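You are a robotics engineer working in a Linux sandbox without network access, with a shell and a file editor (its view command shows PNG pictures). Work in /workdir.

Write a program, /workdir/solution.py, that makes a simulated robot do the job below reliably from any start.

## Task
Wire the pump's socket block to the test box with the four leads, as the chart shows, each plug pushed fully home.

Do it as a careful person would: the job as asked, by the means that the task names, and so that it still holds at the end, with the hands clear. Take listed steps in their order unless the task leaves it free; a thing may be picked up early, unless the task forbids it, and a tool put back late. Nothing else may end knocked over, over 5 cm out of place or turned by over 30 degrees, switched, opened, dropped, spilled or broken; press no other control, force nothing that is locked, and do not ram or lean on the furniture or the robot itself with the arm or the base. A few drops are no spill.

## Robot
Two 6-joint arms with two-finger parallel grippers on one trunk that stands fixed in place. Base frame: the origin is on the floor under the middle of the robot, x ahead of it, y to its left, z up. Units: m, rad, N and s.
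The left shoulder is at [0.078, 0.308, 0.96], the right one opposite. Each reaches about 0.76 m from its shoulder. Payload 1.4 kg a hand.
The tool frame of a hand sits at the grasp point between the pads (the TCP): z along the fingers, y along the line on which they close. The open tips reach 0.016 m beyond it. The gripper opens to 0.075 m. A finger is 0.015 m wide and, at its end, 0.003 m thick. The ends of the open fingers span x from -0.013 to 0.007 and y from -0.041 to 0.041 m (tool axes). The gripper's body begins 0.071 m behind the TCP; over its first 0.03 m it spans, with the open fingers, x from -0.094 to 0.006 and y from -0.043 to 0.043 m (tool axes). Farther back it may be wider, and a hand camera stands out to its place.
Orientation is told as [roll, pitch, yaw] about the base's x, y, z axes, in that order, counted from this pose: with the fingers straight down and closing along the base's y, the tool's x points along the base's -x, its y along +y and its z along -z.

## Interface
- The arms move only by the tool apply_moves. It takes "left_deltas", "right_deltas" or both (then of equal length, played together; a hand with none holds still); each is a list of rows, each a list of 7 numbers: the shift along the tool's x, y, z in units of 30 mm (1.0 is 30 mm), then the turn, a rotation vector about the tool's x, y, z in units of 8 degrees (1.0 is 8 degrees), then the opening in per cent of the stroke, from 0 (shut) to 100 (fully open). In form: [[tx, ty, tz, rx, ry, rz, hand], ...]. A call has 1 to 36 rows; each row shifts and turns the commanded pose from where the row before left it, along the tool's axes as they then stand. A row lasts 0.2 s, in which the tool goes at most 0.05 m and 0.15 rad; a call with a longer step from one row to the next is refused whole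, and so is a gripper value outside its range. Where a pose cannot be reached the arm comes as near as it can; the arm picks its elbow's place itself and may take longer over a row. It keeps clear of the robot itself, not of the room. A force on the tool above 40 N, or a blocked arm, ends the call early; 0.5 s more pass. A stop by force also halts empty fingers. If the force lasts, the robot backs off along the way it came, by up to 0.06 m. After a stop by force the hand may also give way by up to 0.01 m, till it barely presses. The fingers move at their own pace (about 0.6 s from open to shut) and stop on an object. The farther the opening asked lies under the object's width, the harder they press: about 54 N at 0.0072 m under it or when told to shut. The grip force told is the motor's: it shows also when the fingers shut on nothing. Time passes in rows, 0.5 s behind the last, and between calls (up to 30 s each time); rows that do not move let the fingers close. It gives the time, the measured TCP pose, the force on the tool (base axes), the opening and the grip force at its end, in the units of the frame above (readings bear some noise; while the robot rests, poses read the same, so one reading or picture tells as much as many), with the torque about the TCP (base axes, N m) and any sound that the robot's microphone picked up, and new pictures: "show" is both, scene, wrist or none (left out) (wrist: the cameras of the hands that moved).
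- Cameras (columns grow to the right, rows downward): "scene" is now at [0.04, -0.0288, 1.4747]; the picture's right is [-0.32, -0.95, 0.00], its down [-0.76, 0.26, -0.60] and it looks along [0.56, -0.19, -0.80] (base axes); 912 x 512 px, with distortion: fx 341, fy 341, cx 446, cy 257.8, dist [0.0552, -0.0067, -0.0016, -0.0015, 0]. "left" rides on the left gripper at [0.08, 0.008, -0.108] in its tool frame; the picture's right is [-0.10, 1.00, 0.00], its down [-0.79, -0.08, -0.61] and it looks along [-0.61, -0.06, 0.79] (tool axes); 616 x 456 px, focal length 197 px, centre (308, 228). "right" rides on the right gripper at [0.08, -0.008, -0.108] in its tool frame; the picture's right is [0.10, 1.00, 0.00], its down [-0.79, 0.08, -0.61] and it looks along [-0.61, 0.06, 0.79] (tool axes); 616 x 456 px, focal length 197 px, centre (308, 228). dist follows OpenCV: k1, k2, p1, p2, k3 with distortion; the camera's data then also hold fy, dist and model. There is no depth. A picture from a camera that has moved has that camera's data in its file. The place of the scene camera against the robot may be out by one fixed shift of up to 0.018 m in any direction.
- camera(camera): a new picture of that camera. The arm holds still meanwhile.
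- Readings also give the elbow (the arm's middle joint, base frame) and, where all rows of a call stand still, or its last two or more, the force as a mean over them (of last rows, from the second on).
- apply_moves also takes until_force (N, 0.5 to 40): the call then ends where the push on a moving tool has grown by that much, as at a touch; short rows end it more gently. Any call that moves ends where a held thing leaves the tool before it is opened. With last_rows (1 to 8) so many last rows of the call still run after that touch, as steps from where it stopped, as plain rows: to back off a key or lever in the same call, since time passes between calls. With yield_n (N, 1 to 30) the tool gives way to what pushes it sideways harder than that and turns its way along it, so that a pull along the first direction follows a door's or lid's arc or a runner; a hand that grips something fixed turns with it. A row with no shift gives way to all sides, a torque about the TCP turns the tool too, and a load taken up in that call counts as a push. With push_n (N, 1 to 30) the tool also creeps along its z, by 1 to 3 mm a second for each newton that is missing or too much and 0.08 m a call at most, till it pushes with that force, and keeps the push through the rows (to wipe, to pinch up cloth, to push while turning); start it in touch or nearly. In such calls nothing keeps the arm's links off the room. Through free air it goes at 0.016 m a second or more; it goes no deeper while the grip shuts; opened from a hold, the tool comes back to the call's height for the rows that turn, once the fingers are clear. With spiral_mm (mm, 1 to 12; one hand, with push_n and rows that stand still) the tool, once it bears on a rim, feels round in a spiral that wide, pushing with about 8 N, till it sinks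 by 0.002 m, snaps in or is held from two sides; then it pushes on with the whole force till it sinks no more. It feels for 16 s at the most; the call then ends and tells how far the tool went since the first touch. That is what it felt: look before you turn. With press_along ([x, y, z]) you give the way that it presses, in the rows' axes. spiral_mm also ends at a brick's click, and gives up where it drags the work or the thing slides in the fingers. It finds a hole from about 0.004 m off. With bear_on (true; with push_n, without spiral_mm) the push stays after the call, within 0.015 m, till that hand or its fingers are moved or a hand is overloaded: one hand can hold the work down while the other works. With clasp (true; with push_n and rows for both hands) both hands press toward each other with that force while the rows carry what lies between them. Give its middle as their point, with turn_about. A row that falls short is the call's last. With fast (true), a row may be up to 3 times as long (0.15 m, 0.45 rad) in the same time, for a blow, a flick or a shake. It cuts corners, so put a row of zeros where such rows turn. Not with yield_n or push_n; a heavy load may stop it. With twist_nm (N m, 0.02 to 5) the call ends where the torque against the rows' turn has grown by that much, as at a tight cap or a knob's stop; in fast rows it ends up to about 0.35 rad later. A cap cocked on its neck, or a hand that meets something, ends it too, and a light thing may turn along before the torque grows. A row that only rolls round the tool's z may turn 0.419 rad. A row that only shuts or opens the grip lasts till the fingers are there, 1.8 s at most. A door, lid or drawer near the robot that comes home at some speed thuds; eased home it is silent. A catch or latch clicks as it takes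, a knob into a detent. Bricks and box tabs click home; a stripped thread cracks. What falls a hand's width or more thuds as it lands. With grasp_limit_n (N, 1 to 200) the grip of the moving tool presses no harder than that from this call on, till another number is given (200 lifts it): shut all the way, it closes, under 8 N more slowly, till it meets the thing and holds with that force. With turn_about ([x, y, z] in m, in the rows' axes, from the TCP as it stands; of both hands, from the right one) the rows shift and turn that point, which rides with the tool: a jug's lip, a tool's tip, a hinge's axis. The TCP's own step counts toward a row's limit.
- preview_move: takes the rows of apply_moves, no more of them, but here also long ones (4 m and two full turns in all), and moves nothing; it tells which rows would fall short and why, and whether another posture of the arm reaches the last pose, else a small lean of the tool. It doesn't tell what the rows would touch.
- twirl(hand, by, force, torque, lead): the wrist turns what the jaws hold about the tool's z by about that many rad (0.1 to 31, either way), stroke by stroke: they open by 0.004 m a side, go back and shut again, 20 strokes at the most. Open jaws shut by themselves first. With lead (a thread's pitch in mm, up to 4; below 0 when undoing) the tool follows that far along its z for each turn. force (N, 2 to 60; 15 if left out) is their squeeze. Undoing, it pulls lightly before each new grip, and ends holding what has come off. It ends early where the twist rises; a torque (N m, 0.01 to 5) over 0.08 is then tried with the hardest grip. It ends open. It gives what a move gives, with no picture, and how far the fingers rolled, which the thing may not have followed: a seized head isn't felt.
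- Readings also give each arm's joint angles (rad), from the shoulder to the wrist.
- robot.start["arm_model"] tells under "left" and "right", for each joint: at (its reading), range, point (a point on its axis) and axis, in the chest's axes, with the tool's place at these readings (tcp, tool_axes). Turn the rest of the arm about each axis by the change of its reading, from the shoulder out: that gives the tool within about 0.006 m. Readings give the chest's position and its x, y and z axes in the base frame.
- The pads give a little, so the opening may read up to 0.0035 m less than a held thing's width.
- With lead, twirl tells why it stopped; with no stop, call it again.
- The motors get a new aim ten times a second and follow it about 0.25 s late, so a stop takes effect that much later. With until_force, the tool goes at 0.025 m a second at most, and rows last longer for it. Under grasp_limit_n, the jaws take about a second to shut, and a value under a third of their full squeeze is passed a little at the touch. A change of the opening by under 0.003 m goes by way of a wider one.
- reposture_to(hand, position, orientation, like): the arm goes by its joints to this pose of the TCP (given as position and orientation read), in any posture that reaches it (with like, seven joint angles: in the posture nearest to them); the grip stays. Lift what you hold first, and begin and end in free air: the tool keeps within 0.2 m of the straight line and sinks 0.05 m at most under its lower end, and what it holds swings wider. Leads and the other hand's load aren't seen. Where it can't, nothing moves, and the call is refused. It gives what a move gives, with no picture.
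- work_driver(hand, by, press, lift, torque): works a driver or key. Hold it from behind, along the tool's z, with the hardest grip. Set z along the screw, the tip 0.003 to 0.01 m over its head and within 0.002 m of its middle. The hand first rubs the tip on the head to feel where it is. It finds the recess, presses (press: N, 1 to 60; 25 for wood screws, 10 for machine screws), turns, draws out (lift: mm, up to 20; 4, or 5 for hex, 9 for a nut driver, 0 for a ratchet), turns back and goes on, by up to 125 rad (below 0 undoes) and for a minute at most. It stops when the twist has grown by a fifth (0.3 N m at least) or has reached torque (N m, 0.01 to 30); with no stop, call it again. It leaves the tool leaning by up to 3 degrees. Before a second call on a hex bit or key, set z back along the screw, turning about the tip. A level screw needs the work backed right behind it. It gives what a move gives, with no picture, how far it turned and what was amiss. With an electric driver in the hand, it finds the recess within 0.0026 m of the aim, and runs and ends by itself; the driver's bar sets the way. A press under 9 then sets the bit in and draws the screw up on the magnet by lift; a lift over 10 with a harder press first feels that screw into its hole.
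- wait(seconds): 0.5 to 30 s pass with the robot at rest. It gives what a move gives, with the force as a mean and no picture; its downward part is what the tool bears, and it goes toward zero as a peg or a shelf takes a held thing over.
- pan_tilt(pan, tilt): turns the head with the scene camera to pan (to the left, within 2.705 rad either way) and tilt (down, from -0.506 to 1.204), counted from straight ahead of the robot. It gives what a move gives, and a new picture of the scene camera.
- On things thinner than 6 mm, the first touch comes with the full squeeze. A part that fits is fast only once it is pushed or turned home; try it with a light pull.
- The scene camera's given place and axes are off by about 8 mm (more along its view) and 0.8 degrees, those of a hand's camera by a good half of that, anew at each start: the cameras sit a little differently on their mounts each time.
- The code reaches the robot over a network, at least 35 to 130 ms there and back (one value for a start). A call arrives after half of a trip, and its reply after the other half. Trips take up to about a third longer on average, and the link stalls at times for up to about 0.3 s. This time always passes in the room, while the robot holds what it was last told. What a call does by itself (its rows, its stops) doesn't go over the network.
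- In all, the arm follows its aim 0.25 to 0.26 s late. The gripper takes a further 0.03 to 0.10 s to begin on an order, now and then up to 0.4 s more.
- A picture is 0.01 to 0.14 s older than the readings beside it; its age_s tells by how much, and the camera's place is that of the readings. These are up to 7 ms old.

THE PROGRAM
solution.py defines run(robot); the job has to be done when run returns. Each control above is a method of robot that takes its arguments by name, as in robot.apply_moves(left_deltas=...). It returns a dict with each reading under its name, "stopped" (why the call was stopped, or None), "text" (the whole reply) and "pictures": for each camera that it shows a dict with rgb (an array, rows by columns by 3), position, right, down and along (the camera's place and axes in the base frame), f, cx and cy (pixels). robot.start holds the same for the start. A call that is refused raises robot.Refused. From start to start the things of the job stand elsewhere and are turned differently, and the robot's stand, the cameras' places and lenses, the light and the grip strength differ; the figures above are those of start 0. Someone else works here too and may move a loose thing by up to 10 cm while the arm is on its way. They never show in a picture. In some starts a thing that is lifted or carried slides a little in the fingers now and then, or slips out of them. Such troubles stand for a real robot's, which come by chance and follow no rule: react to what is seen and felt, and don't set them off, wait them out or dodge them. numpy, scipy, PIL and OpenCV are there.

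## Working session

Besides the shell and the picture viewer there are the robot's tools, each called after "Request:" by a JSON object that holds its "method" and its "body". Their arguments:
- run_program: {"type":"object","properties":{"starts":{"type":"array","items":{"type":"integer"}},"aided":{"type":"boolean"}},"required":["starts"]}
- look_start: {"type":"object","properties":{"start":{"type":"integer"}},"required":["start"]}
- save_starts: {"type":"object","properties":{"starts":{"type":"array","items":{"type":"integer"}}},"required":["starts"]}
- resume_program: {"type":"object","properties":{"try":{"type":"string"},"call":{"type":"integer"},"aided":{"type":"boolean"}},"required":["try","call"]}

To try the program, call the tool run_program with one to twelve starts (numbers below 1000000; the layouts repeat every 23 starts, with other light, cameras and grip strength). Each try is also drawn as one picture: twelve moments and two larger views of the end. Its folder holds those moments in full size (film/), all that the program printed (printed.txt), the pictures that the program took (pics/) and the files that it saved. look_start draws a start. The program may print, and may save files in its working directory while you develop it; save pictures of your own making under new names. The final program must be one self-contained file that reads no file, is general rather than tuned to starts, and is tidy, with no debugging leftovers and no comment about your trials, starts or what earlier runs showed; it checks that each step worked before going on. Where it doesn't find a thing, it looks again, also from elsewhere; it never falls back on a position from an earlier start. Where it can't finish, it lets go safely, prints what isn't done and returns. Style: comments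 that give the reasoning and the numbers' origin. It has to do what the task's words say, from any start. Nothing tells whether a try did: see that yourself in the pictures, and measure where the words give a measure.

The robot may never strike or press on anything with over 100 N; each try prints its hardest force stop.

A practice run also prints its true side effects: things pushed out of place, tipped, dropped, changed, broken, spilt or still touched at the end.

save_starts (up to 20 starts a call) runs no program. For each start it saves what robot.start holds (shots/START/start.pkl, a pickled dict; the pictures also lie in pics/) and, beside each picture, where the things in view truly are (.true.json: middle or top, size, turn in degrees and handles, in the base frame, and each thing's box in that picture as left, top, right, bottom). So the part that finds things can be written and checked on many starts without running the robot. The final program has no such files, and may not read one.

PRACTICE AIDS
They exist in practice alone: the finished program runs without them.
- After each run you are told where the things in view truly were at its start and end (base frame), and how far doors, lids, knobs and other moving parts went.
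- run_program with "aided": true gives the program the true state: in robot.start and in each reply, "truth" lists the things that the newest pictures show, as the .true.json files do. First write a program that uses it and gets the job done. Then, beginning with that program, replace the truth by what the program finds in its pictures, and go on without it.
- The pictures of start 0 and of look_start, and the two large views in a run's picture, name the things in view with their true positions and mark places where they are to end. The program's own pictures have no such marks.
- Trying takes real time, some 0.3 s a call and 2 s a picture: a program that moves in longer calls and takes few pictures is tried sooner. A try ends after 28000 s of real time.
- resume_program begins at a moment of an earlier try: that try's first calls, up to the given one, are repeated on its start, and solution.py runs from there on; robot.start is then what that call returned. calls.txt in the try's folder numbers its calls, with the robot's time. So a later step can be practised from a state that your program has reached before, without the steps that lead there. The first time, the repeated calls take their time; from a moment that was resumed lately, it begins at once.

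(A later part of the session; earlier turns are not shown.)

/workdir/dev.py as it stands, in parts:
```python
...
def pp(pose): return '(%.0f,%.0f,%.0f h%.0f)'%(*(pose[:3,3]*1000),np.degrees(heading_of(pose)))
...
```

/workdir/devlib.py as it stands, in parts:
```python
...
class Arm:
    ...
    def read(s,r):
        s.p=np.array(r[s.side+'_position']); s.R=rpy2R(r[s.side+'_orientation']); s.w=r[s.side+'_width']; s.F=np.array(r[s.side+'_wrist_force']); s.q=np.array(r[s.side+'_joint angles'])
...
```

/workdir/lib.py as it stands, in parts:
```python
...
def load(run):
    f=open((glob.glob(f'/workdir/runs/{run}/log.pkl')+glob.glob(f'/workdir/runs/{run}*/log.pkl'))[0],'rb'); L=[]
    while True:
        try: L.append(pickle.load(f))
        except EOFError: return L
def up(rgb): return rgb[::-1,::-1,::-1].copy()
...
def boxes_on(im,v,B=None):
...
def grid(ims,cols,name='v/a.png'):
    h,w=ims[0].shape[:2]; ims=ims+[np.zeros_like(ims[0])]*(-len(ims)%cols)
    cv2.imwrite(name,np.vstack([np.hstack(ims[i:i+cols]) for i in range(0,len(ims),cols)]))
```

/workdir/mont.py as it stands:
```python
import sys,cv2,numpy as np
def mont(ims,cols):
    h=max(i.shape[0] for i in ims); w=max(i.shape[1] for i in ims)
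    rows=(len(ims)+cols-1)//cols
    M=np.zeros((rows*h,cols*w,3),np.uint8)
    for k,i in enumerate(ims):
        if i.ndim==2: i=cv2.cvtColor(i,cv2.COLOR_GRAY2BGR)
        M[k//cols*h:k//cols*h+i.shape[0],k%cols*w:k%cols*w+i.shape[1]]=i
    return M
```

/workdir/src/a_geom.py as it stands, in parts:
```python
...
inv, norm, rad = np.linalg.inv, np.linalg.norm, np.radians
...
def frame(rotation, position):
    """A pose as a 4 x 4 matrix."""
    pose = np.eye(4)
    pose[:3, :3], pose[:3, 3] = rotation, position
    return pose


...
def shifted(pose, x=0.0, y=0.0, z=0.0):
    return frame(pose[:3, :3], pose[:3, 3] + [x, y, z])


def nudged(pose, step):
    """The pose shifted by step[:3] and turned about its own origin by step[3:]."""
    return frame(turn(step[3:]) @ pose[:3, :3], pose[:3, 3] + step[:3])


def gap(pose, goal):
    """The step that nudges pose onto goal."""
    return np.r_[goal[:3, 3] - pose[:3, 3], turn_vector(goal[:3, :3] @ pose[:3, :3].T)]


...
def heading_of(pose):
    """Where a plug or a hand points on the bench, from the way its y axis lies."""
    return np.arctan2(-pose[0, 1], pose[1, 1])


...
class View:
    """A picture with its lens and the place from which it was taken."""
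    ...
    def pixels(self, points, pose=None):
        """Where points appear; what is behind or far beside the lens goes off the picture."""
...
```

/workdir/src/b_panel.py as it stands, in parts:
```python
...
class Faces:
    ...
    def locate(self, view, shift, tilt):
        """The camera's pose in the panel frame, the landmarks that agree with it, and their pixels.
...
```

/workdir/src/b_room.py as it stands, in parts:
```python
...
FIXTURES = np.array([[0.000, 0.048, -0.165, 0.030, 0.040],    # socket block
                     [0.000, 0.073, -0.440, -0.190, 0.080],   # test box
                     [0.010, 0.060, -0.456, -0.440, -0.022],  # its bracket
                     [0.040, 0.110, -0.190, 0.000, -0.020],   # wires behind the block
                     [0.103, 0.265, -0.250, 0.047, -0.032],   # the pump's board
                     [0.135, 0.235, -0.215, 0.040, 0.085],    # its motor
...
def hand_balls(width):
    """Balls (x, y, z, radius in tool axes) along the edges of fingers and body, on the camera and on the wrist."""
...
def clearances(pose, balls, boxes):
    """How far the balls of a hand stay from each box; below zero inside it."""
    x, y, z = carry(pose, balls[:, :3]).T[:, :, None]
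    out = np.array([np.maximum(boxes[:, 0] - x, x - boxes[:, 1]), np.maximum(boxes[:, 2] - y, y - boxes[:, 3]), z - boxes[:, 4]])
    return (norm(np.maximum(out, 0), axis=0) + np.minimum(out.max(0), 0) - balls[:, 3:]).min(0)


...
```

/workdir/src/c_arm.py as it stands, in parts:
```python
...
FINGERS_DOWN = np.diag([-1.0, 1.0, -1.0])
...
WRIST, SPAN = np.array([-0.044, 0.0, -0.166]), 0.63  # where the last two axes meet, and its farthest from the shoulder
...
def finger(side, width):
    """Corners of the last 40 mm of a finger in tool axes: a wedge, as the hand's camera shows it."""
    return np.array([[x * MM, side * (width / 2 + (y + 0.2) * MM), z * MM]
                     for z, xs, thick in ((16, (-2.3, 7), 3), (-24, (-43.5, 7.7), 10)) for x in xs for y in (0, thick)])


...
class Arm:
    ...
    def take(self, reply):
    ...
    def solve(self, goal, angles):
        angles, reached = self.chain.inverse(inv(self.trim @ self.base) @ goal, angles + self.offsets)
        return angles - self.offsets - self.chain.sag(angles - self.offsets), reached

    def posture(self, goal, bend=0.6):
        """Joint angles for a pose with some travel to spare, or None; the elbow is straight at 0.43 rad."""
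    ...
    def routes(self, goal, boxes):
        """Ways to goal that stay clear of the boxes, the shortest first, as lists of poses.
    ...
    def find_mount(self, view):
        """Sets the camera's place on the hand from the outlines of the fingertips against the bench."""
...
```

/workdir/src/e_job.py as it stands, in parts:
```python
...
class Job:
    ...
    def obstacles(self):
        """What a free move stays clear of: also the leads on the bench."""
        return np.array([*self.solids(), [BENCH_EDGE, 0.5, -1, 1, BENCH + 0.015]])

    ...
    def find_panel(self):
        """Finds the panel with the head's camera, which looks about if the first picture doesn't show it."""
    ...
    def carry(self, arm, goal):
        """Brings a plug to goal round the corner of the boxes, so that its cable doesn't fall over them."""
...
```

View /workdir/v/a.png

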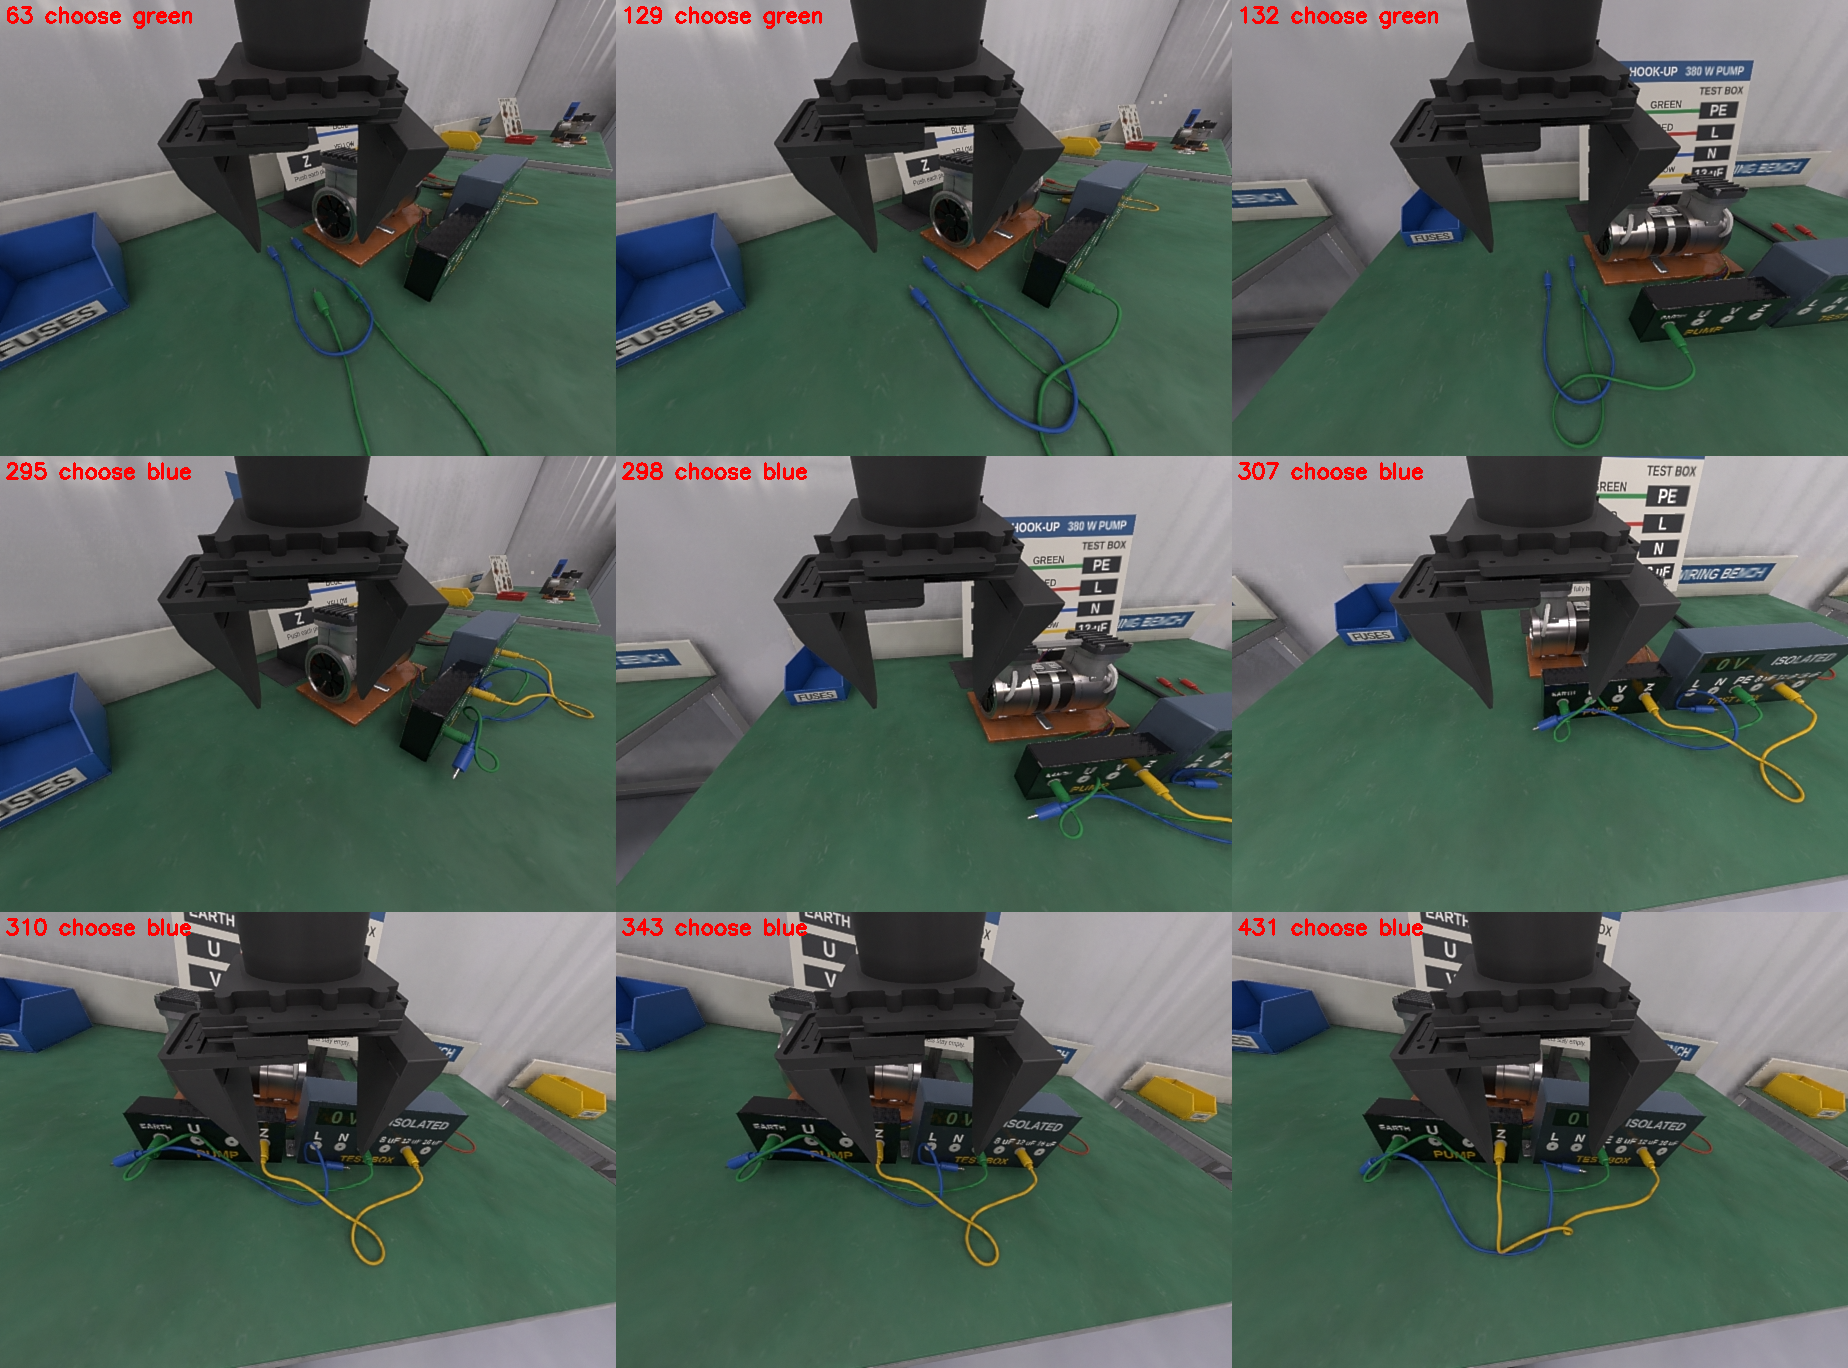

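```bash
cd /workdir; cat > t35.py <<'E'
from lib import *
for run in ['021_start18','021_start0','021_start2','021_start19','021_start5']:
    L=load(run)
    T=[r['truth'] for n,kw,r in L if r.get('truth')]
    print(run)
    for t in T[-1]+T[-2]:
        if 'plug' in t['name']: print('  ',{k:v for k,v in t.items() if k not in ('box',)})
    if run=='021_start0': break
E
python3 t35.py | cut -c1-220
```

```text
021_start18
   {'name': 'green plug', 'centre': [0.483, 0.135, 0.785], 'size': [0.014, 0.014, 0.052], 'yaw': -90.0, 'tilt': 90, 'foot_top_z': [0.777, 0.792]}
   {'name': 'green plug', 'centre': [0.483, -0.16, 0.785], 'size': [0.014, 0.014, 0.052], 'yaw': -90.0, 'tilt': 90, 'foot_top_z': [0.776, 0.794]}
   {'name': 'red plug', 'centre': [0.483, 0.09, 0.785], 'size': [0.014, 0.014, 0.052], 'yaw': 90.0, 'tilt': 90, 'foot_top_z': [0.776, 0.794]}
   {'name': 'red plug', 'centre': [0.483, -0.08, 0.785], 'size': [0.014, 0.014, 0.052], 'yaw': -90.0, 'tilt': 90, 'foot_top_z': [0.777, 0.793]}
   {'name': 'blue plug', 'centre': [0.483, -0.12, 0.785], 'size': [0.014, 0.014, 0.052], 'yaw': -90.0, 'tilt': 89, 'foot_top_z': [0.776, 0.795]}
   {'name': 'blue plug', 'centre': [0.483, 0.045, 0.785], 'size': [0.014, 0.014, 0.052], 'yaw': 90.0, 'tilt': 90, 'foot_top_z': [0.776, 0.794]}
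   {'name': 'yellow plug', 'centre': [0.481, 0.0, 0.785], 'size': [0.014, 0.014, 0.052], 'yaw': -90.0, 'tilt': 90, 'foot_top_z': [0.776, 0.794]}
   {'name': 'yellow plug', 'centre': [0.481, -0.24, 0.785], 'size': [0.014, 0.014, 0.052], 'yaw': -91.0, 'tilt': 91, 'foot_top_z': [0.777, 0.793]}
   {'name': 'green plug', 'centre': [0.483, 0.135, 0.785], 'size': [0.014, 0.014, 0.052], 'yaw': -90.0, 'tilt': 90, 'foot_top_z': [0.777, 0.792]}
   {'name': 'green plug', 'centre': [0.483, -0.16, 0.785], 'size': [0.014, 0.014, 0.052], 'yaw': -90.0, 'tilt': 90, 'foot_top_z': [0.776, 0.794]}
   {'name': 'red plug', 'centre': [0.483, 0.09, 0.785], 'size': [0.014, 0.014, 0.052], 'yaw': 90.0, 'tilt': 90, 'foot_top_z': [0.776, 0.794]}
   {'name': 'red plug', 'centre': [0.483, -0.08, 0.785], 'size': [0.014, 0.014, 0.052], 'yaw': -90.0, 'tilt': 90, 'foot_top_z': [0.777, 0.793]}
   {'name': 'blue plug', 'centre': [0.483, -0.12, 0.785], 'size': [0.014, 0.014, 0.052], 'yaw': -90.0, 'tilt': 89, 'foot_top_z': [0.776, 0.795]}
   {'name': 'blue plug', 'centre': [0.483, 0.045, 0.785], 'size': [0.014, 0.014, 0.052], 'yaw': 90.0, 'tilt': 90, 'foot_top_z': [0.776, 0.794]}
   {'name': 'yellow plug', 'centre': [0.481, 0.0, 0.785], 'size': [0.014, 0.014, 0.052], 'yaw': -90.0, 'tilt': 90, 'foot_top_z': [0.776, 0.794]}
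   {'name': 'yellow plug', 'centre': [0.481, -0.24, 0.785], 'size': [0.014, 0.014, 0.052], 'yaw': -91.0, 'tilt': 91, 'foot_top_z': [0.777, 0.793]}
021_start0
   {'name': 'green plug', 'centre': [0.483, -0.16, 0.785], 'size': [0.014, 0.014, 0.052], 'yaw': -91.0, 'tilt': 90, 'foot_top_z': [0.775, 0.795]}
   {'name': 'green plug', 'centre': [0.483, 0.135, 0.785], 'size': [0.014, 0.014, 0.052], 'yaw': -90.0, 'tilt': 90, 'foot_top_z': [0.777, 0.793]}
   {'name': 'red plug', 'centre': [0.483, 0.09, 0.785], 'size': [0.014, 0.014, 0.052], 'yaw': -89.0, 'tilt': 90, 'foot_top_z': [0.776, 0.794]}
   {'name': 'red plug', 'centre': [0.483, -0.08, 0.785], 'size': [0.014, 0.014, 0.052], 'yaw': -90.0, 'tilt': 90, 'foot_top_z': [0.777, 0.793]}
   {'name': 'blue plug', 'centre': [0.483, 0.045, 0.785], 'size': [0.014, 0.014, 0.052], 'yaw': -90.0, 'tilt': 90, 'foot_top_z': [0.776, 0.794]}
   {'name': 'blue plug', 'centre': [0.483, -0.12, 0.785], 'size': [0.014, 0.014, 0.052], 'yaw': -90.0, 'tilt': 90, 'foot_top_z': [0.776, 0.794]}
   {'name': 'yellow plug', 'centre': [0.483, 0.0, 0.785], 'size': [0.014, 0.014, 0.052], 'yaw': 90.0, 'tilt': 90, 'foot_top_z': [0.776, 0.794]}
   {'name': 'yellow plug', 'centre': [0.483, -0.24, 0.785], 'size': [0.014, 0.014, 0.052], 'yaw': -90.0, 'tilt': 90, 'foot_top_z': [0.778, 0.792]}
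   {'name': 'green plug', 'centre': [0.483, -0.16, 0.785], 'size': [0.014, 0.014, 0.052], 'yaw': -91.0, 'tilt': 90, 'foot_top_z': [0.775, 0.795]}
   {'name': 'green plug', 'centre': [0.483, 0.135, 0.785], 'size': [0.014, 0.014, 0.052], 'yaw': -90.0, 'tilt': 90, 'foot_top_z': [0.777, 0.793]}
   {'name': 'red plug', 'centre': [0.483, 0.09, 0.785], 'size': [0.014, 0.014, 0.052], 'yaw': -89.0, 'tilt': 90, 'foot_top_z': [0.776, 0.794]}
   {'name': 'red plug', 'centre': [0.483, -0.08, 0.785], 'size': [0.014, 0.014, 0.052], 'yaw': -90.0, 'tilt': 90, 'foot_top_z': [0.777, 0.793]}
   {'name': 'blue plug', 'centre': [0.483, 0.045, 0.785], 'size': [0.014, 0.014, 0.052], 'yaw': -90.0, 'tilt': 90, 'foot_top_z': [0.776, 0.794]}
   {'name': 'blue plug', 'centre': [0.483, -0.12, 0.785], 'size': [0.014, 0.014, 0.052], 'yaw': -90.0, 'tilt': 90, 'foot_top_z': [0.776, 0.794]}
   {'name': 'yellow plug', 'centre': [0.483, 0.0, 0.785], 'size': [0.014, 0.014, 0.052], 'yaw': 90.0, 'tilt': 90, 'foot_top_z': [0.776, 0.794]}
   {'name': 'yellow plug', 'centre': [0.483, -0.24, 0.785], 'size': [0.014, 0.014, 0.052], 'yaw': -90.0, 'tilt': 90, 'foot_top_z': [0.778, 0.792]}
```

```bash
cd /workdir; cat t34.py; diff <(sed -n '/def routes/,/def travel/p' src_old/c_arm.py) /dev/null | head -60; grep -n "def park" -A14 src_old/*.py
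```

```text
# offline: planner on kept survey pictures
from lib import *
import lib; exec(open("dev.py").read(),lib.__dict__); from lib import *; Job.sight=lib._sight
lib.note=print
lib.tp=lambda c:""
run=sys.argv[1]; want=[int(x) for x in sys.argv[2:]]
L=load(run)
class R: start=L[0][2]
J=Job(R)
y0={'020_start1':.089,'020_start3':.139,'020_start6':.139,'020_start16':.041,'019':.133}.get(run,.13)
J.panel=frame(np.eye(3),[.491,y0,.785])
for a in J.arms: a.base=inv(J.panel)
for n,tag,side,v,pose,filled,truth in kept(run):
    if tag.split()[0] in('survey','choose') and (not want or n in want):
        c=tag.split()[1]; J.faces.filled=filled; so=[s for s in CHART[c] if s not in filled][0]
        print('==',n,c,so,side,pp(pose),'truth',[(np.round((np.array(t['centre'])-[.491,y0,.785])*1000).tolist(),t['yaw']+90) for t in truth if t['name']==c+' plug'])
        t0=time.time(); O=list(Outlook(J,J.sight(v),c,so).options())
        for o in O: print('    opt %.2f'%o[0],o[1].__name__,o[2][0].side,[pp(x) for x in o[2] if isinstance(x,np.ndarray)])
        print('    %.1fs'%(time.time()-t0))
1,23d0
<     def routes(self, goal, boxes):
<         """Ways to goal that stay clear of the boxes, the lowest first, as lists of poses.
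< 
<         They run straight in the joints, so all of a way is within reach, and slowly near a box.
<         """
<         balls, last = np.r_[hand_balls(max(self.opening, self.width)), self.cargo], self.posture(goal)
<         if last is None:
<             return
<         least = min(0.012, *(clearance(pose, balls, boxes) - 0.003 for pose in (self.pose, goal)))
<         top = max(self.pose[2, 3], goal[2, 3])
<         for rise, back in [(None, 0), *product((0.0, 0.03, 0.07, 0.12), (0.0, 0.06, 0.12, -0.06))]:
<             corners = [] if rise is None else [shifted(pose, x=-back, z=top + rise - pose[2, 3]) for pose in (self.pose, goal)]
<             knots = [self.angles, *(angles for angles in map(self.posture, corners) if angles is not None), last]
<             path, room = [], least
<             for angles, end in zip(knots, knots[1:]):
<                 while room >= least and np.abs(end - angles).max() > 1e-6:
<                     angles = angles + (end - angles) * min(1, np.clip(1.5 * room, 0.025, 0.08) / np.abs(end - angles).max())
<                     path.append(self.place(angles))
<                     room = clearance(path[-1], balls, boxes)
<             if room >= least:
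<                 yield path or [goal]
< 
<     def travel(self, goal, boxes, pace=0.049):
src_old/d_job.py:80:    def park(self, arm):
src_old/d_job.py-81-        return arm.travel(arm.base @ frame(FINGERS_DOWN, [0.27, arm.sign * 0.5, 1.0]), self.obstacles())
src_old/d_job.py-82-
src_old/d_job.py-83-    def go(self, arm, goal, opening=STROKE):
src_old/d_job.py-84-        """Takes an empty hand to a pose, with the other one out of its way."""
src_old/d_job.py-85-        if self.active not in (None, arm):
src_old/d_job.py-86-            self.park(self.active)
src_old/d_job.py-87-        self.active, arm.opening, arm.trim = arm, opening, np.eye(4)
src_old/d_job.py-88-        return arm.travel(goal, self.obstacles())
src_old/d_job.py-89-
src_old/d_job.py-90-    def sight(self, view):
src_old/d_job.py-91-        return Sight(view, [seat(socket) for socket in self.faces.filled])
src_old/d_job.py-92-
src_old/d_job.py-93-    def align(self, arm):
src_old/d_job.py-94-        """Takes a picture near the panel, and trims the arm's poses to agree with it."""
```

```bash
cd /workdir; awk '$1>=225 && $1<=290' runs/021_start18/notes.txt | cut -c1-200; cat > t35.py <<'E'
from lib import *
L=load('021_start18')
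for i,(n,kw,r) in enumerate(L):
    if 225<i<300 and r.get('truth'):
        print(i,[(t['centre'],t['yaw'],t['tilt']) for t in r['truth'] if t['name']=='yellow plug'])
print(L[0][2]['truth'])
E
python3 t35.py | cut -c1-2500
```

```text
228       align 13 [ 0.2 -0.  -0.6  0.1 -0.2 -0.1]
228    in hand [-5.1  0.8 -5.9] 0.82 ahead -0.6 true (-52.0,-385.7,8.0 t90) rel (-1.6,-12.3,1.9)
229       before [-5.1  1.5  5.9]
231       creep [2.6 0.9 4.4]
232       creep [ 2.4 -0.3  4.1]
233       align 12 [-0.9  0.6 -0.3  0.   0.   0. ]
233    touch [1.5 0.4 3.7] true (-29.0,-386.7,2.0 t89) rel (-1.2,-12.0,2.0)
235       slide [3.9 1.3 2.4]
238       align 12 [-0.9  0.7 -0.   0.1  0.2  0.2]
238    8 N [5.3 0.3 2.5] true (-25.0,-386.7,0.0 t90) rel (-1.1,-12.1,1.5)
240       ! ['stopped in row 5 (right hand): the arm was blocked; the commanded pose is now the measured one']
240    f 17 pos [ -30.9 -374.1   10.4] cmd-pos [0. 0. 0. 0. 0. 0.]  F [0.1 0.6 0. ] w 0.0126 sq 52.8
242       ! ['heard: snap', 'stopped in row 11 (right hand): the arm was blocked; the commanded pose is now the measured one']
242    f 20 pos [ -26.6 -374.1   10.7] cmd-pos [0. 0. 0. 0. 0. 0.]  F [-0.8  0.9 -1.2] w 0.0126 sq 53.3
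244       align 12 [ 1.2 -0.7  0.2 -0.1 -0.3 -0.1]
244    pressed [11.6  0.3  2.5] True
247 == yellow Z
250 view right (-20,-585,200 h-0)
251    seen yellow (-15,-503,-38 h-36) 0.84 5 doubt 0.0
251    seen yellow (-48,-489,-38 h168) 0.38 3 doubt 7.1
251    seen yellow (-86,-384,-38 h-124) 0.38 2 doubt 7.7
251    orders [0.] [0.] []
251    truth (-14,-516,-38 h-38 t90) (-18,-387,0 h0 t90)
251   do fit_plug 0.00 right ['(-15,-503,-38 h-36)', '(-23,-498,-26 h-36)']
255    hover (-14,-506,-38 h-36) 0.84 truth (-14,-516,-38 h-38 t90) (-18,-387,0 h0 t90)
257    near pos [ -20.8 -499.6   -9.9] cmd-pos [ -7.2   2.1 -11.6   1.4   1.3  -0.1] goal-pos [-1.3 -0.9  0.1  0.2  0.2 -0.1] F [0.7 1.3 2.5] w 0.0262 sq 0.0
258    down pos [ -21.7 -499.5  -25.9] cmd-pos [ -6.3   2.  -15.5   1.2   0.9   0. ] goal-pos [-0.4 -1.1  0.1 -0.1  0.   0. ] F [-2.1  1.7  7.3] w 0.0263 sq 0.2
259    shut pos [ -19.9 -501.5  -26. ] cmd-pos [ -8.1   4.  -15.4   1.7   1.6   0.4]  F [-1.7  1.   5.3] w 0.0124 sq 53.6
266    carried True pos [ -88.9 -138.3   46.5] cmd-pos [-3.8 -0.5 -9.1 -0.1  0.7 -0.4]  F [-0.3  0.4  1.6] w 0.0124 sq 53.0
270       align 13 [-0.5  1.1  1.3  0.2  0.1  0.3]
270    in hand [-3.3  0.  -4. ] 0.78 ahead -2.5 true (-50.0,-146.7,9.0 t93) rel (-2.0,-12.2,3.2)
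271       before [-4.8 -1.   4.3]
274       creep [-0.5  0.1  3.1]
275       align 11 [-0.3 -0.9  0.1 -0.1  0.1  0. ]
275    touch [-0.9 -0.8  2.7] true (-30.0,-147.7,4.0 t92) rel (-1.7,-11.6,2.8)
277       slide [ 1.9  0.  -2.5]
280       align 11 [-0.4  0.1  0.   0.1 -0.1  0.1]
280    8 N [ 5.8  0.1 -2. ] true (-23.0,-146.7,-2.0 t94) rel (-1.4,-11.8,2.4)
282    f 17 pos [ -26.4 -137.2    8.3] cmd-pos [ 74.5  -0.1  63.2   8.6 -15.9  -8.4]  F [-20.2  -4.2   0.4] w 0.0124 sq 52.3
283       ! ['heard: snap']
283    f 20 pos [ -21.2 -138.2    8.9] cmd-pos [ 87.   -4.7  78.4   9.6 -19.1  -9.6]  F [-24.1  -5.2   0.2] w 0.0124 sq 52.9
286       align 8 [ 0.8 -0.8  0.3  0.   0.2 -0.2]
286    pressed [13.5  0.2 -2.1] True
289 == blue V
226 [([0.482, -0.374, 0.747], -125.0, 90), ([0.432, -0.239, 0.797], -90.0, 90)]
227 [([0.482, -0.374, 0.747], -125.0, 90), ([0.447, -0.239, 0.793], -90.0, 90)]
228 [([0.482, -0.374, 0.747], -125.0, 90), ([0.447, -0.239, 0.793], -90.0, 90)]
229 [([0.483, -0.374, 0.747], -125.0, 90), ([0.463, -0.239, 0.789], -90.0, 90)]
230 [([0.483, -0.374, 0.747], -125.0, 90), ([0.469, -0.24, 0.786], -90.0, 89)]
231 [([0.483, -0.374, 0.747], -125.0, 90), ([0.47, -0.24, 0.787], -90.0, 89)]
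232 [([0.483, -0.374, 0.747], -125.0, 90), ([0.47, -0.24, 0.787], -90.0, 89)]
233 [([0.483, -0.374, 0.747], -125.0, 90), ([0.47, -0.24, 0.787], -90.0, 89)]
234 [([0.483, -0.374, 0.747], -125.0, 90), ([0.47, -0.24, 0.787], -90.0, 89)]
235 [([0.483, -0.374, 0.747], -126.0, 90), ([0.472, -0.24, 0.785], -90.0, 90)]
236 [([0.483, -0.374, 0.747], -126.0, 90), ([0.472, -0.24, 0.785], -90.0, 90)]
237 [([0.483, -0.374, 0.747], -128.0, 90), ([0.474, -0.24, 0.785], -90.0, 90)]
238 [([0.483, -0.374, 0.747], -128.0, 90), ([0.474, -0.24, 0.785], -90.0, 90)]
239 [([0.483, -0.374, 0.747], -128.0, 90), ([0.475, -0.24, 0.785], -90.0, 90)]
240 [([0.483, -0.374, 0.747], -128.0, 90), ([0.477, -0.24, 0.785], -90.0, 90)]
241 [([0.483, -0.374, 0.747], -128.0, 90), ([0.477, -0.24, 0.785], -90.0, 90)]
242 [([0.483, -0.374, 0.747], -128.0, 90), ([0.481, -0.24, 0.785], -90.0, 90)]
243 [([0.483, -0.374, 0.747], -128.0, 90), ([0.481, -0.24, 0.785], -90.0, 90)]
244 [([0.483, -0.374, 0.747], -128.0, 90), ([0.481, -0.24, 0.785], -90.0, 90)]
245 [([0.483, -0.374, 0.747], -128.0, 90), ([0.481, -0.24, 0.785], -90.0, 90)]
246 [([0.483, -0.374, 0.747], -128.0, 90), ([0.481, -0.24, 0.785], -90.0, 90)]
247 [([0.483, -0.374, 0.747], -128.0, 90), ([0.481, -0.24, 0.785], -90.0, 90)]
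248 [([0.483, -0.374, 0.747], -128.0, 90), ([0.481, -0.24, 0.785], -90.0, 90)]
249 [([0.483, -0.374, 0.747], -128.0, 90), ([0.481, -0.24, 0.785], -90.0, 90)]
250 [([0.483, -0.374, 0.747], -128.0, 90), ([0.481, -0.24, 0.785], -90.0, 90)]
251 [([0.483, -0.374, 0.747], -128.0, 90), ([0.481, -0.24, 0.785], -90.0, 90)]
252 [([0.483, -0.374, 0.747], -128.0, 90), ([0.481, -0.24, 0.785], -90.0, 90)]
253 [([0.483, -0.374, 0.747], -128.0, 90), ([0.481, -0.24, 0.785], -90.0, 90)]
254 [([0.483, -0.374, 0.747], -128.0, 90), ([0.481, -0.24, 0.785], -90.0, 90)]
255 [([0.483, -0.374, 0.747], -128.0, 90), ([0.481, -0.24, 0.785], -90.0, 90)]
256 [([0.483, -0.374, 0.747], -128.0, 90), ([0.481, -0.24, 0.785], -90.0, 90)]
257 [([0.483, -0.374, 0.747], -128.0, 90), ([0.481, -0.24, 0.785], -90.0, 90)]
258 [([0.483, -0.374, 0.747], -128.0, 90), ([0.481, -0.24, 0.785], -90.0, 90)]
259 [([0.485, -0.375, 0.748], -127.0, 94), ([0.481, -0.24, 0.785], -90.0, 90)]
260 [([0.485, -0.375, 0.748], -127.0, 94), ([0.481, -0.24, 0.785], -90.0, 90)]
261 [([0.487, -0.373, 0.799], -126.0, 94), ([0.481, -0.24, 0.785], -90.0, 90)]
262 [([0.486, -0.373, 0.799], -126.0, 93), ([0.481, -0.24, 0.785], -90.0, 90)]
263 [([0.419, -0.364, 0.825], -91.0, 93), ([0.481, -0.24, 0.785], -90.0, 90)]
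264 [([0.419, -0.364, 0.825], -90.0, 93), ([0.481, -0.24, 0.785], -90.0, 90)]
265 [([0.471, -0.116, 0.898], -90.0, 89), ([0.481, -0.24, 0.785], -90.0, 90)]
266 [([0.418, -0.004, 0.823], -90.0, 93), ([0.481, -0.24, 0.785], -90.0, 90)]
267 [([0.418, -0.003, 0.823], -90.0, 93), ([0.481, -0.24, 0.785], -90.0, 90)]
268 [([0.435, -0.001, 0.796], -90.0, 93), ([0.481, -0.24, 0.785], -90.0, 90)]
269 [([0.449, 0.0, 0.794], -90.0, 93), ([0.481, -0.24, 0.785], -90.0, 90)]
270 [([0.449, 0.0, 0.794], -90.0, 93), ([0.481, -0.24, 0.785], -90.0, 90)]
271 [([0.465, -0.002, 0.79], -90.0, 93), ([0.481, -0.24, 0.785], -90.0, 90)]
272 [([0.469, -0.001, 0.789], -90.0, 92), ([0.481, -0.24, 0.785], -90.0, 90)]
273 [([0.469, -0.001, 0.789], -90.0, 92), ([0.481, -0.24, 0.785], -90.0, 90)]
274 [([0.469, -0.001, 0.789], -90.0, 92), ([0.481, -0.24, 0.785], -90.0, 90)]
275 [([0.469, -0.001, 0.789], -90.0, 92), ([0.481, -0.24, 0.785], -90.0, 90)]
276 [([0.469, -0.001, 0.789], -90.0, 92), ([0.481, -0.24, 0.785], -90.0, 90)]
277 [([0.472, 0.0, 0.783], -91.0, 94), ([0.481, -0.24, 0.785], -90.0, 90)]
278 [([0.472, 0.0, 0.783], -91.0, 94), ([0.481, -0.24, 0.785], -90.0, 90)]
279 [([0.476, 0.0, 0.783], -90.0, 94), ([0.481, -0.24, 0.785], -90.0, 90)]
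280 [([0.476, 0.0, 0.783], -90.0, 94)]
281 [([0.476, 0.0, 0.783], -90.0, 94)]
282 [([0.478, 0.0, 0.784], -90.0, 93)]
283 [([0.483, 0.0, 0.784], -90.0, 93)]
284 [([0.483, 0.0, 0.784], -90.0, 93)]
285 [([0.483, -0.001, 0.784], -89.0, 92)]
286 [([0.483, -0.001, 0.784], -89.0, 92)]
287 [([0.483, 0.0, 0.784], -89.0, 91)]
288 [([0.483, 0.0, 0.784], -89.0, 91)]
289 [([0.483, 0.0, 0.784], -89.0, 91)]
290 [([0.483, 0.0, 0.784], -89.0, 91)]
291 [([0.483, 0.0, 0.784], -89.0, 91)]
292 [([0.483, 0.0, 0.784], -89.0, 91)]
293 [([0.483, 0.0, 0.784], -89.0, 91)]
294 [([0.483, 0.0, 0.784], -89.0, 91)]
295 [([0.483, 0.0, 0.784], -89.0, 91), ([0.481, -0.24, 0.785], -90.0, 90)]
296 [([0.483, 0.0, 0.784], -89.0, 91), ([0.481, -0.24, 0.785], -90.0, 90)]
297 [([0.483, 0.0, 0.784], -89.0, 91), ([0.481, -0.24, 0.785], -90.0, 90)]
298 [([0.483, 0.0, 0.784], -89.0, 91)]
299 [([0.483, 0.0, 0.784], -89.0, 91)]
[{'name': 'green test lead', 'centre': [0.467, 0.301, 0.743], 'corners': [[0.559, 0.239, 0.747], [0.577, 0.289, 0.747], [0.404, 0.354, 0.742], [0.386, 0.302, 0.742]], 'top_z': 0.747}, {'name': 'green plug', 'centre': [0.599, 0.281, 0.747], 'size': [0.014, 0.014, 0.052], 'yaw': -110.0, 'tilt': 90, 'foot_top_z': [0.74, 0.754]}, {'name': 'green plug', 'centre': [0.581, 0.231, 0.747], 'size': [0.014, 0.014, 0.052], 'yaw': -110.0, 'tilt': 90, 'foot_top_z': [0.74, 0.754]}, {'name': 'red test lead', 'centre': [0.617, -0.415, 0.743], 'corners': [[0.568, -0.487, 0.742], [0.72, -0.354, 0.747], [0.711, -0.352, 0.747], [0.54, -0.438, 0.742]], 'top_z': 0.747}, {'name': 'red plug', 'centre': [0.742, -0.36, 0.747], 'size': [0.014, 0.014, 0.052], 'yaw': -106.0, 'tilt': 90, 'foot_top_z': [0.74, 0.754]}, {'name': 'red plug', 'centre': [0.727, -0.412, 0.747], 'size': [0.014, 0.014, 0.052], 'yaw': -106.0, 'tilt':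 90, 'foot_top_z': [0.74, 0.754]}, {'name': 'blue test lead', 'centre': [0.61, 0.274, 0.747], 'corners': [[0.71, 0.225, 0.747], [0.719, 0.277, 0.747], [0.543, 0.323, 0.744], [0.529, 0.257, 0.753]], 'top_z': 0.755}, {'name': 'blue plug', 'centre': [0.742, 0.273, 0.747], 'size': [0.014, 0.014, 0.052], 'yaw': -100.0, 'tilt': 90, 'foot_top_z': [0.74, 0.754]}, {'name': 'blue plug', 'centre': [0.733, 0.221, 0.747], 'size': [0.014, 0.014, 0.052], 'yaw': -100.0, 'tilt': 90, 'foot_top_z': [0.74, 0.754]}, {'name': 'yellow test lead', 'centre': [0.521, -0.349, 0.743], 'corners': [[0.467, -0.414, 0.742], [0.606, -0.311, 0.747], [0.593, -0.259, 0.747], [0.439, -0.374, 0.742]], 'top_z': 0.747}]
```

```bash
cd /workdir; cat > t36.py <<'E'
from lib import *
import lib,re; exec(open("dev.py").read(),lib.__dict__); from lib import *; Job.sight=lib._sight
lib.note=print
run=sys.argv[1]
L=load(run)
class R: start=L[0][2]
J=Job(R); J.find_panel()
line=[l for l in open(f'runs/{run}/notes.txt') if 'right n' in l][0]
x=np.array([float(v) for v in line.split('[')[1].split(']')[0].split()])/1000
a=J.arms[1]; a.base=nudged(a.base,x[:6]); a.offsets=x[6:12]; J.panel=inv(a.base)
a.command=None; a.take(L[30][2])
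print(pp(a.pose),a.angles,'panel',J.panel[:3,3])
rest = a.base @ frame(FINGERS_DOWN, [0.27, a.sign * 0.5, 1.0])
print('posture',a.posture(rest),pp(rest))
B=J.obstacles(); balls=hand_balls(.075)
print(clearances(a.pose,balls,B)*1000,clearances(rest,balls,B)*1000)
t=time.time(); print(len(list(a.routes(rest,B))),time.time()-t)
wrist = carry(inv(a.base) @ rest, WRIST) - a.chain.points[0]
swing = -np.arctan2(wrist[1], wrist[0])
print(a.solve(rest, np.array([swing, 0.6, 1.8, 0.3, 1.57, swing + heading_of(rest)])),a.chain.low,a.chain.high)
E
python3 t36.py 021_start1; python3 t36.py 021_start6; cat runs/021_start11/notes.txt | cut -c1-200 | head; sed -n 30,60p runs/021_start11/calls.txt | cut -c1-150
```

```text
match 0.86
(-50,-507,49 h30) [-0.5  0.4  2.   0.2  0.9 -0.8] panel [0.5 0.1 0.8]
posture None (-236,-584,222 h-0)
[303.7  64.   89.9 298.8 279.  310.6 324.6 158.4 373.5 864.8 413.4 169.2  62.2] [460.6 267.6 343.6 490.5 491.1 465.7 455.5 402.5 483.9 994.3 590.3 127.1 235.5]
0 0.005640268325805664
(array([-0.7,  0.2,  1.5,  1.5,  1.6, -0.7]), np.True_) [-2.6 -1.5  0.  -1.5  0.  -2.1] [3.  2.1 3.1 1.5 3.1 2.1]
match 0.78
(-51,-506,48 h30) [-0.3  0.4  2.2  0.1  1.  -0.7] panel [0.5 0.1 0.8]
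posture None (-238,-634,220 h0)
[303.3  64.8  89.9 298.5 279.  310.8 324.8 158.8 374.3 864.6 414.6 139.1  61.7] [ 501.6  289.3  359.5  527.   522.2  502.1  495.2  421.2  509.1 1039.4  592.7  123.4  234.1]
0 0.005776405334472656
(array([-0.7,  0.2,  1.5,  1.5,  1.6, -0.7]), np.True_) [-2.6 -1.5  0.  -1.5  0.  -2.1] [3.  2.1 3.1 1.5 3.1 2.1]
0 match 0.80
31 right n 8 [ 52.8  10.3  -1.    0.3 -25.1  16.6 -12.3  -6.4  20.9 -14.2   9.9 -35.   -8.4   5.2   0.3]
60 left n 0 [0. 0. 0. 0. 0. 0. 0. 0. 0. 0. 0. 0. 0. 0. 0.]
84 left n 0 [0. 0. 0. 0. 0. 0. 0. 0. 0. 0. 0. 0. 0. 0. 0.]
88 END 88 (156,158,-38 h3 t90) (159,105,-38 h3 t90) | (162,-524,-38 h22 t90) (182,-574,-38 h22 t90) | (275,243,-38 h-14 t90) (261,191,-38 h-14 t90) | (56,-648,-38 h17 t90) (71,-700,-38 h17 t90)
30 35.0 s apply_moves
31 35.1 s camera
32 36.2 s preview_move
33 40.9 s apply_moves
34 41.1 s preview_move
35 44.5 s apply_moves
36 44.6 s camera
37 45.0 s preview_move
38 47.1 s apply_moves
39 47.2 s camera
40 47.5 s preview_move
41 50.3 s apply_moves
42 50.4 s camera
43 50.7 s preview_move
44 53.9 s apply_moves
45 53.9 s camera
46 54.4 s preview_move
47 56.8 s apply_moves
48 56.9 s camera
49 57.4 s preview_move
50 59.3 s apply_moves
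51 59.4 s camera
52 60.0 s preview_move
53 63.5 s apply_moves
54 63.6 s camera
55 63.9 s preview_move
56 66.4 s apply_moves
57 66.5 s camera
58 67.0 s preview_move
59 69.4 s apply_moves
60 69.5 s camera
```

```bash
cd /workdir; ls runs/021_start11/pics | head -50; cat runs/021_start11/pics/$(ls runs/021_start11/pics | grep json | tail -1); cat t29.py mont.py
```

```text
000_left.json
000_left.png
000_right.json
000_right.png
000_scene.json
000_scene.png
008_right.json
008_right.png
011_right.json
011_right.png
015_right.json
015_right.png
018_right.json
018_right.png
022_right.json
022_right.png
025_right.json
025_right.png
029_right.json
029_right.png
032_right.json
032_right.png
036_right.json
036_right.png
042_left.json
042_left.png
046_left.json
046_left.png
049_left.json
049_left.png
053_left.json
053_left.png
056_left.json
056_left.png
060_left.json
060_left.png
063_left.json
063_left.png
067_left.json
067_left.png
070_left.json
070_left.png
074_left.json
074_left.png
077_left.json
077_left.png
081_left.json
081_left.png
084_left.json
084_left.png
{"position": [0.3684, 0.4133, 0.8601], "right": [0.5622, 0.8231, 0.08], "down": [0.0742, -0.1465, 0.9865], "along": [0.8237, -0.5486, -0.1435], "f": 196.6, "cx": 308.0, "cy": 228.0, "age_s": 0.1}from lib import *
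K=kept(sys.argv[1]); want=[int(x) for x in sys.argv[2:]]
ims=[label(up(k[3].rgb),f'{k[0]} {k[1]}') for k in K if k[0] in want]
grid(ims,min(len(ims),3))
import sys,cv2,numpy as np
def mont(ims,cols):
    h=max(i.shape[0] for i in ims); w=max(i.shape[1] for i in ims)
    rows=(len(ims)+cols-1)//cols
    M=np.zeros((rows*h,cols*w,3),np.uint8)
    for k,i in enumerate(ims):
        if i.ndim==2: i=cv2.cvtColor(i,cv2.COLOR_GRAY2BGR)
        M[k//cols*h:k//cols*h+i.shape[0],k%cols*w:k%cols*w+i.shape[1]]=i
    return M
```

```bash
cd /workdir; cat > t37.py <<'E'
from lib import *
import lib,re; exec(open("dev.py").read(),lib.__dict__); from lib import *; Job.sight=lib._sight
lib.note=print
run=sys.argv[1]
L=load(run)
class R: start=L[0][2]
J=Job(R); J.find_panel(); print('scene panel',J.panel[:3,3]*1000,np.degrees(heading_of(J.panel)))
ims=[]
for f in sorted(glob.glob(f'runs/{run}/pics/*_left.png'))[2:10]:
    d=json.load(open(f[:-3]+'json')); d['rgb']=cv2.imread(f)[...,::-1]
    v=View(d); v.pose=inv(J.panel)@v.pose
    res=[]
    for dx in (0,.02,.04,-.02):
        w=View(d); w.pose=shifted(v.pose,x=dx)
        p,m,s=J.faces.locate(w,.03,.06); res.append((len(m),(gap(v.pose,p)*K6).round(0).tolist() if len(m) else None))
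    print(f[-12:],res)
    ims.append(up(boxes_on(d['rgb'].copy(),v,FIXTURES[:2])))
grid(ims[:6],3)
E
python3 t37.py 021_start11
```

```text
match 0.80
scene panel [527.2 241.8 785. ] -0.20746441718139125
046_left.png [(27, [20.0, 4.0, -0.0, 0.0, -3.0, -2.0]), (27, [20.0, 4.0, -0.0, 0.0, -3.0, -2.0]), (27, [20.0, 4.0, -0.0, 0.0, -3.0, -2.0]), (0, None)]
049_left.png [(22, [18.0, 3.0, 1.0, 1.0, -4.0, -2.0]), (22, [18.0, 3.0, 1.0, 1.0, -4.0, -2.0]), (22, [18.0, 3.0, 1.0, 1.0, -4.0, -2.0]), (0, None)]
053_left.png [(26, [20.0, 3.0, 1.0, 1.0, -3.0, -1.0]), (26, [20.0, 3.0, 1.0, 1.0, -3.0, -1.0]), (26, [20.0, 3.0, 1.0, 1.0, -3.0, -1.0]), (0, None)]
056_left.png [(24, [21.0, 3.0, -0.0, 1.0, -3.0, -2.0]), (24, [21.0, 3.0, -0.0, 1.0, -3.0, -2.0]), (24, [21.0, 3.0, -0.0, 1.0, -3.0, -2.0]), (0, None)]
060_left.png [(23, [20.0, 4.0, -0.0, 1.0, -3.0, -2.0]), (23, [20.0, 4.0, -0.0, 1.0, -3.0, -2.0]), (22, [20.0, 4.0, -0.0, 1.0, -3.0, -2.0]), (0, None)]
063_left.png [(0, None), (25, [21.0, 6.0, -1.0, 1.0, -4.0, -2.0]), (25, [21.0, 6.0, -1.0, 1.0, -4.0, -2.0]), (0, None)]
067_left.png [(5, [20.0, -26.0, 16.0, 2.0, -2.0, -2.0]), (23, [22.0, 9.0, 2.0, 2.0, -4.0, -2.0]), (23, [22.0, 9.0, 2.0, 2.0, -4.0, -2.0]), (4, [2.0, -58.0, 26.0, 3.0, -2.0, -1.0])]
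070_left.png [(3, [12.0, -6.0, 19.0, 3.0, -1.0, -1.0]), (17, [23.0, 11.0, 2.0, 3.0, -4.0, -2.0]), (17, [23.0, 11.0, 2.0, 3.0, -4.0, -2.0]), (0, None)]
```

View /workdir/v/a.png

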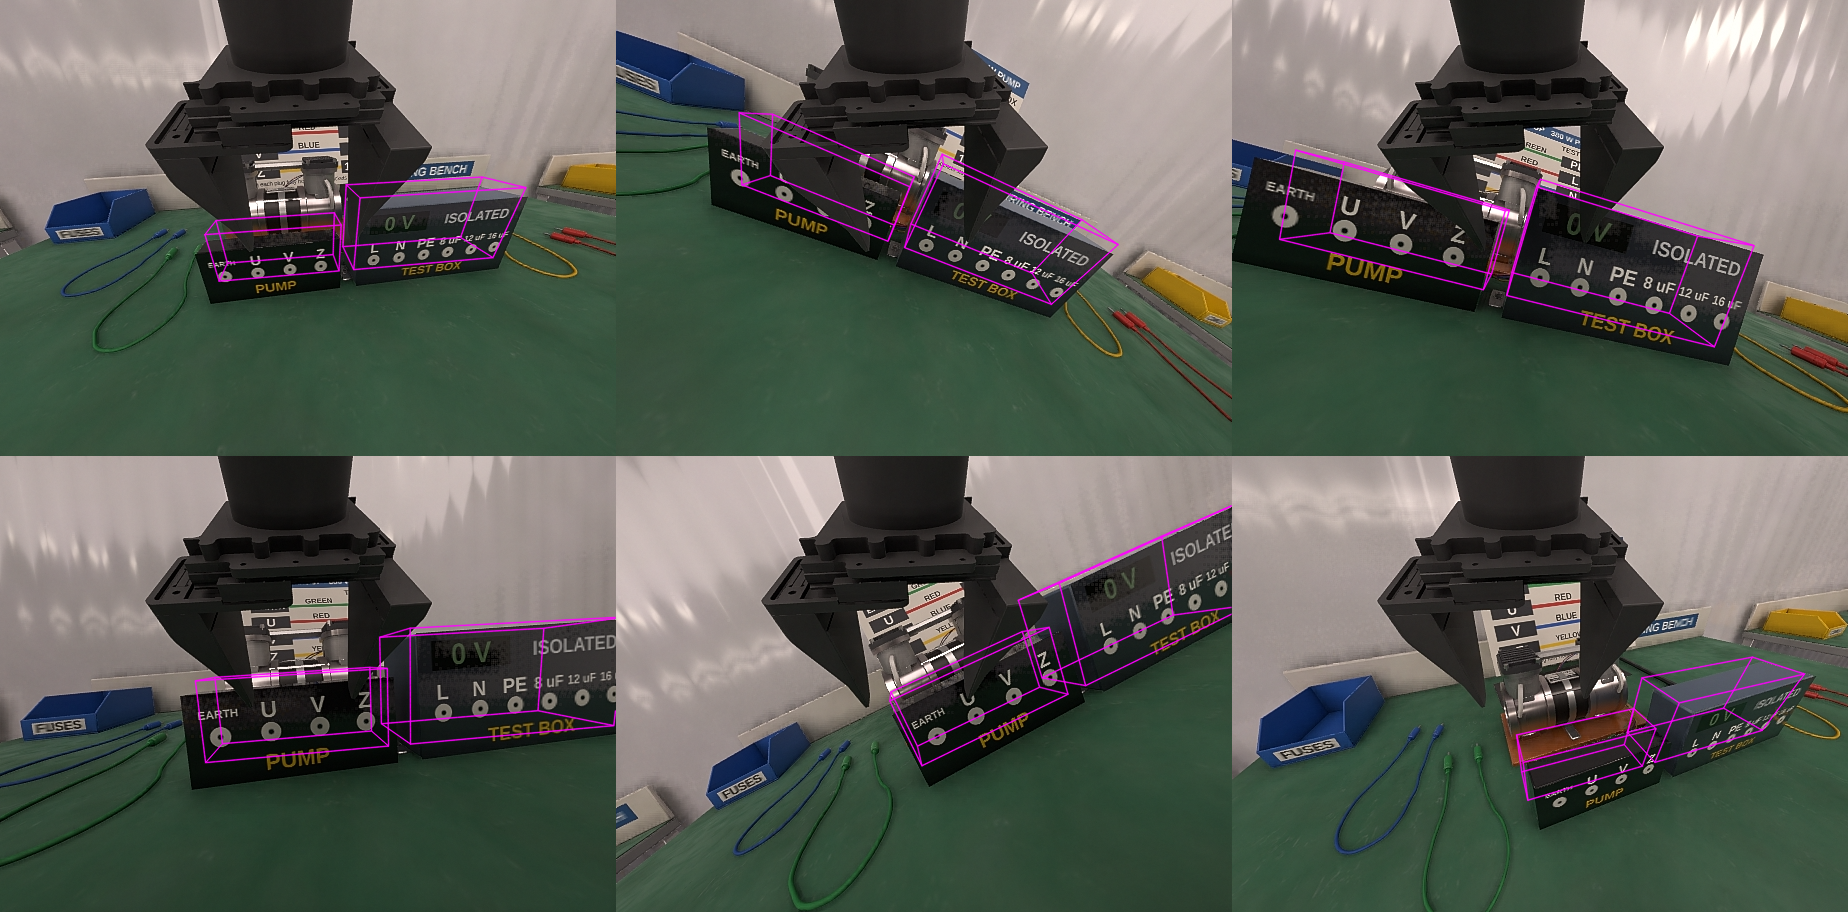

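```bash
cd /workdir; cat > t38.py <<'E'
from lib import *
import lib,re; exec(open("dev.py").read(),lib.__dict__); from lib import *; Job.sight=lib._sight
lib.note=print
ims=[]
for run in sys.argv[1:]:
  L=load(run)
  class R: start=L[0][2]
  J=Job(R); J.find_panel()
  for a in J.arms:
    fs=sorted(glob.glob(f'runs/{run}/pics/*_{a.side}.png'))
    f=fs[1]
    d=json.load(open(f[:-3]+'json')); d['rgb']=cv2.imread(f)[...,::-1].copy()
    v=View(d); m=a.find_mount(v); print(run,f[-13:],gap(a.mount,m)*K6)
    im=d['rgb'].copy()
    for mm,c in((a.mount,(255,0,0)),(m,(255,0,255))):
        for s in(1,-1): cv2.polylines(im,[cv2.convexHull((v.pixels(finger(s,a.width),mm)*16).astype(np.int32))],True,c,1,cv2.LINE_AA,4)
    ims.append(up(im))
grid(ims,min(3,len(ims)))
E
python3 t38.py 021_start11
```

```text
match 0.80
021_start11 /042_left.png [ 7.8 -4.  -3.3 -0.1 -0.2  0.1]
021_start11 008_right.png [11.5  5.8 -9.7 -0.1  0.1  0.1]
```

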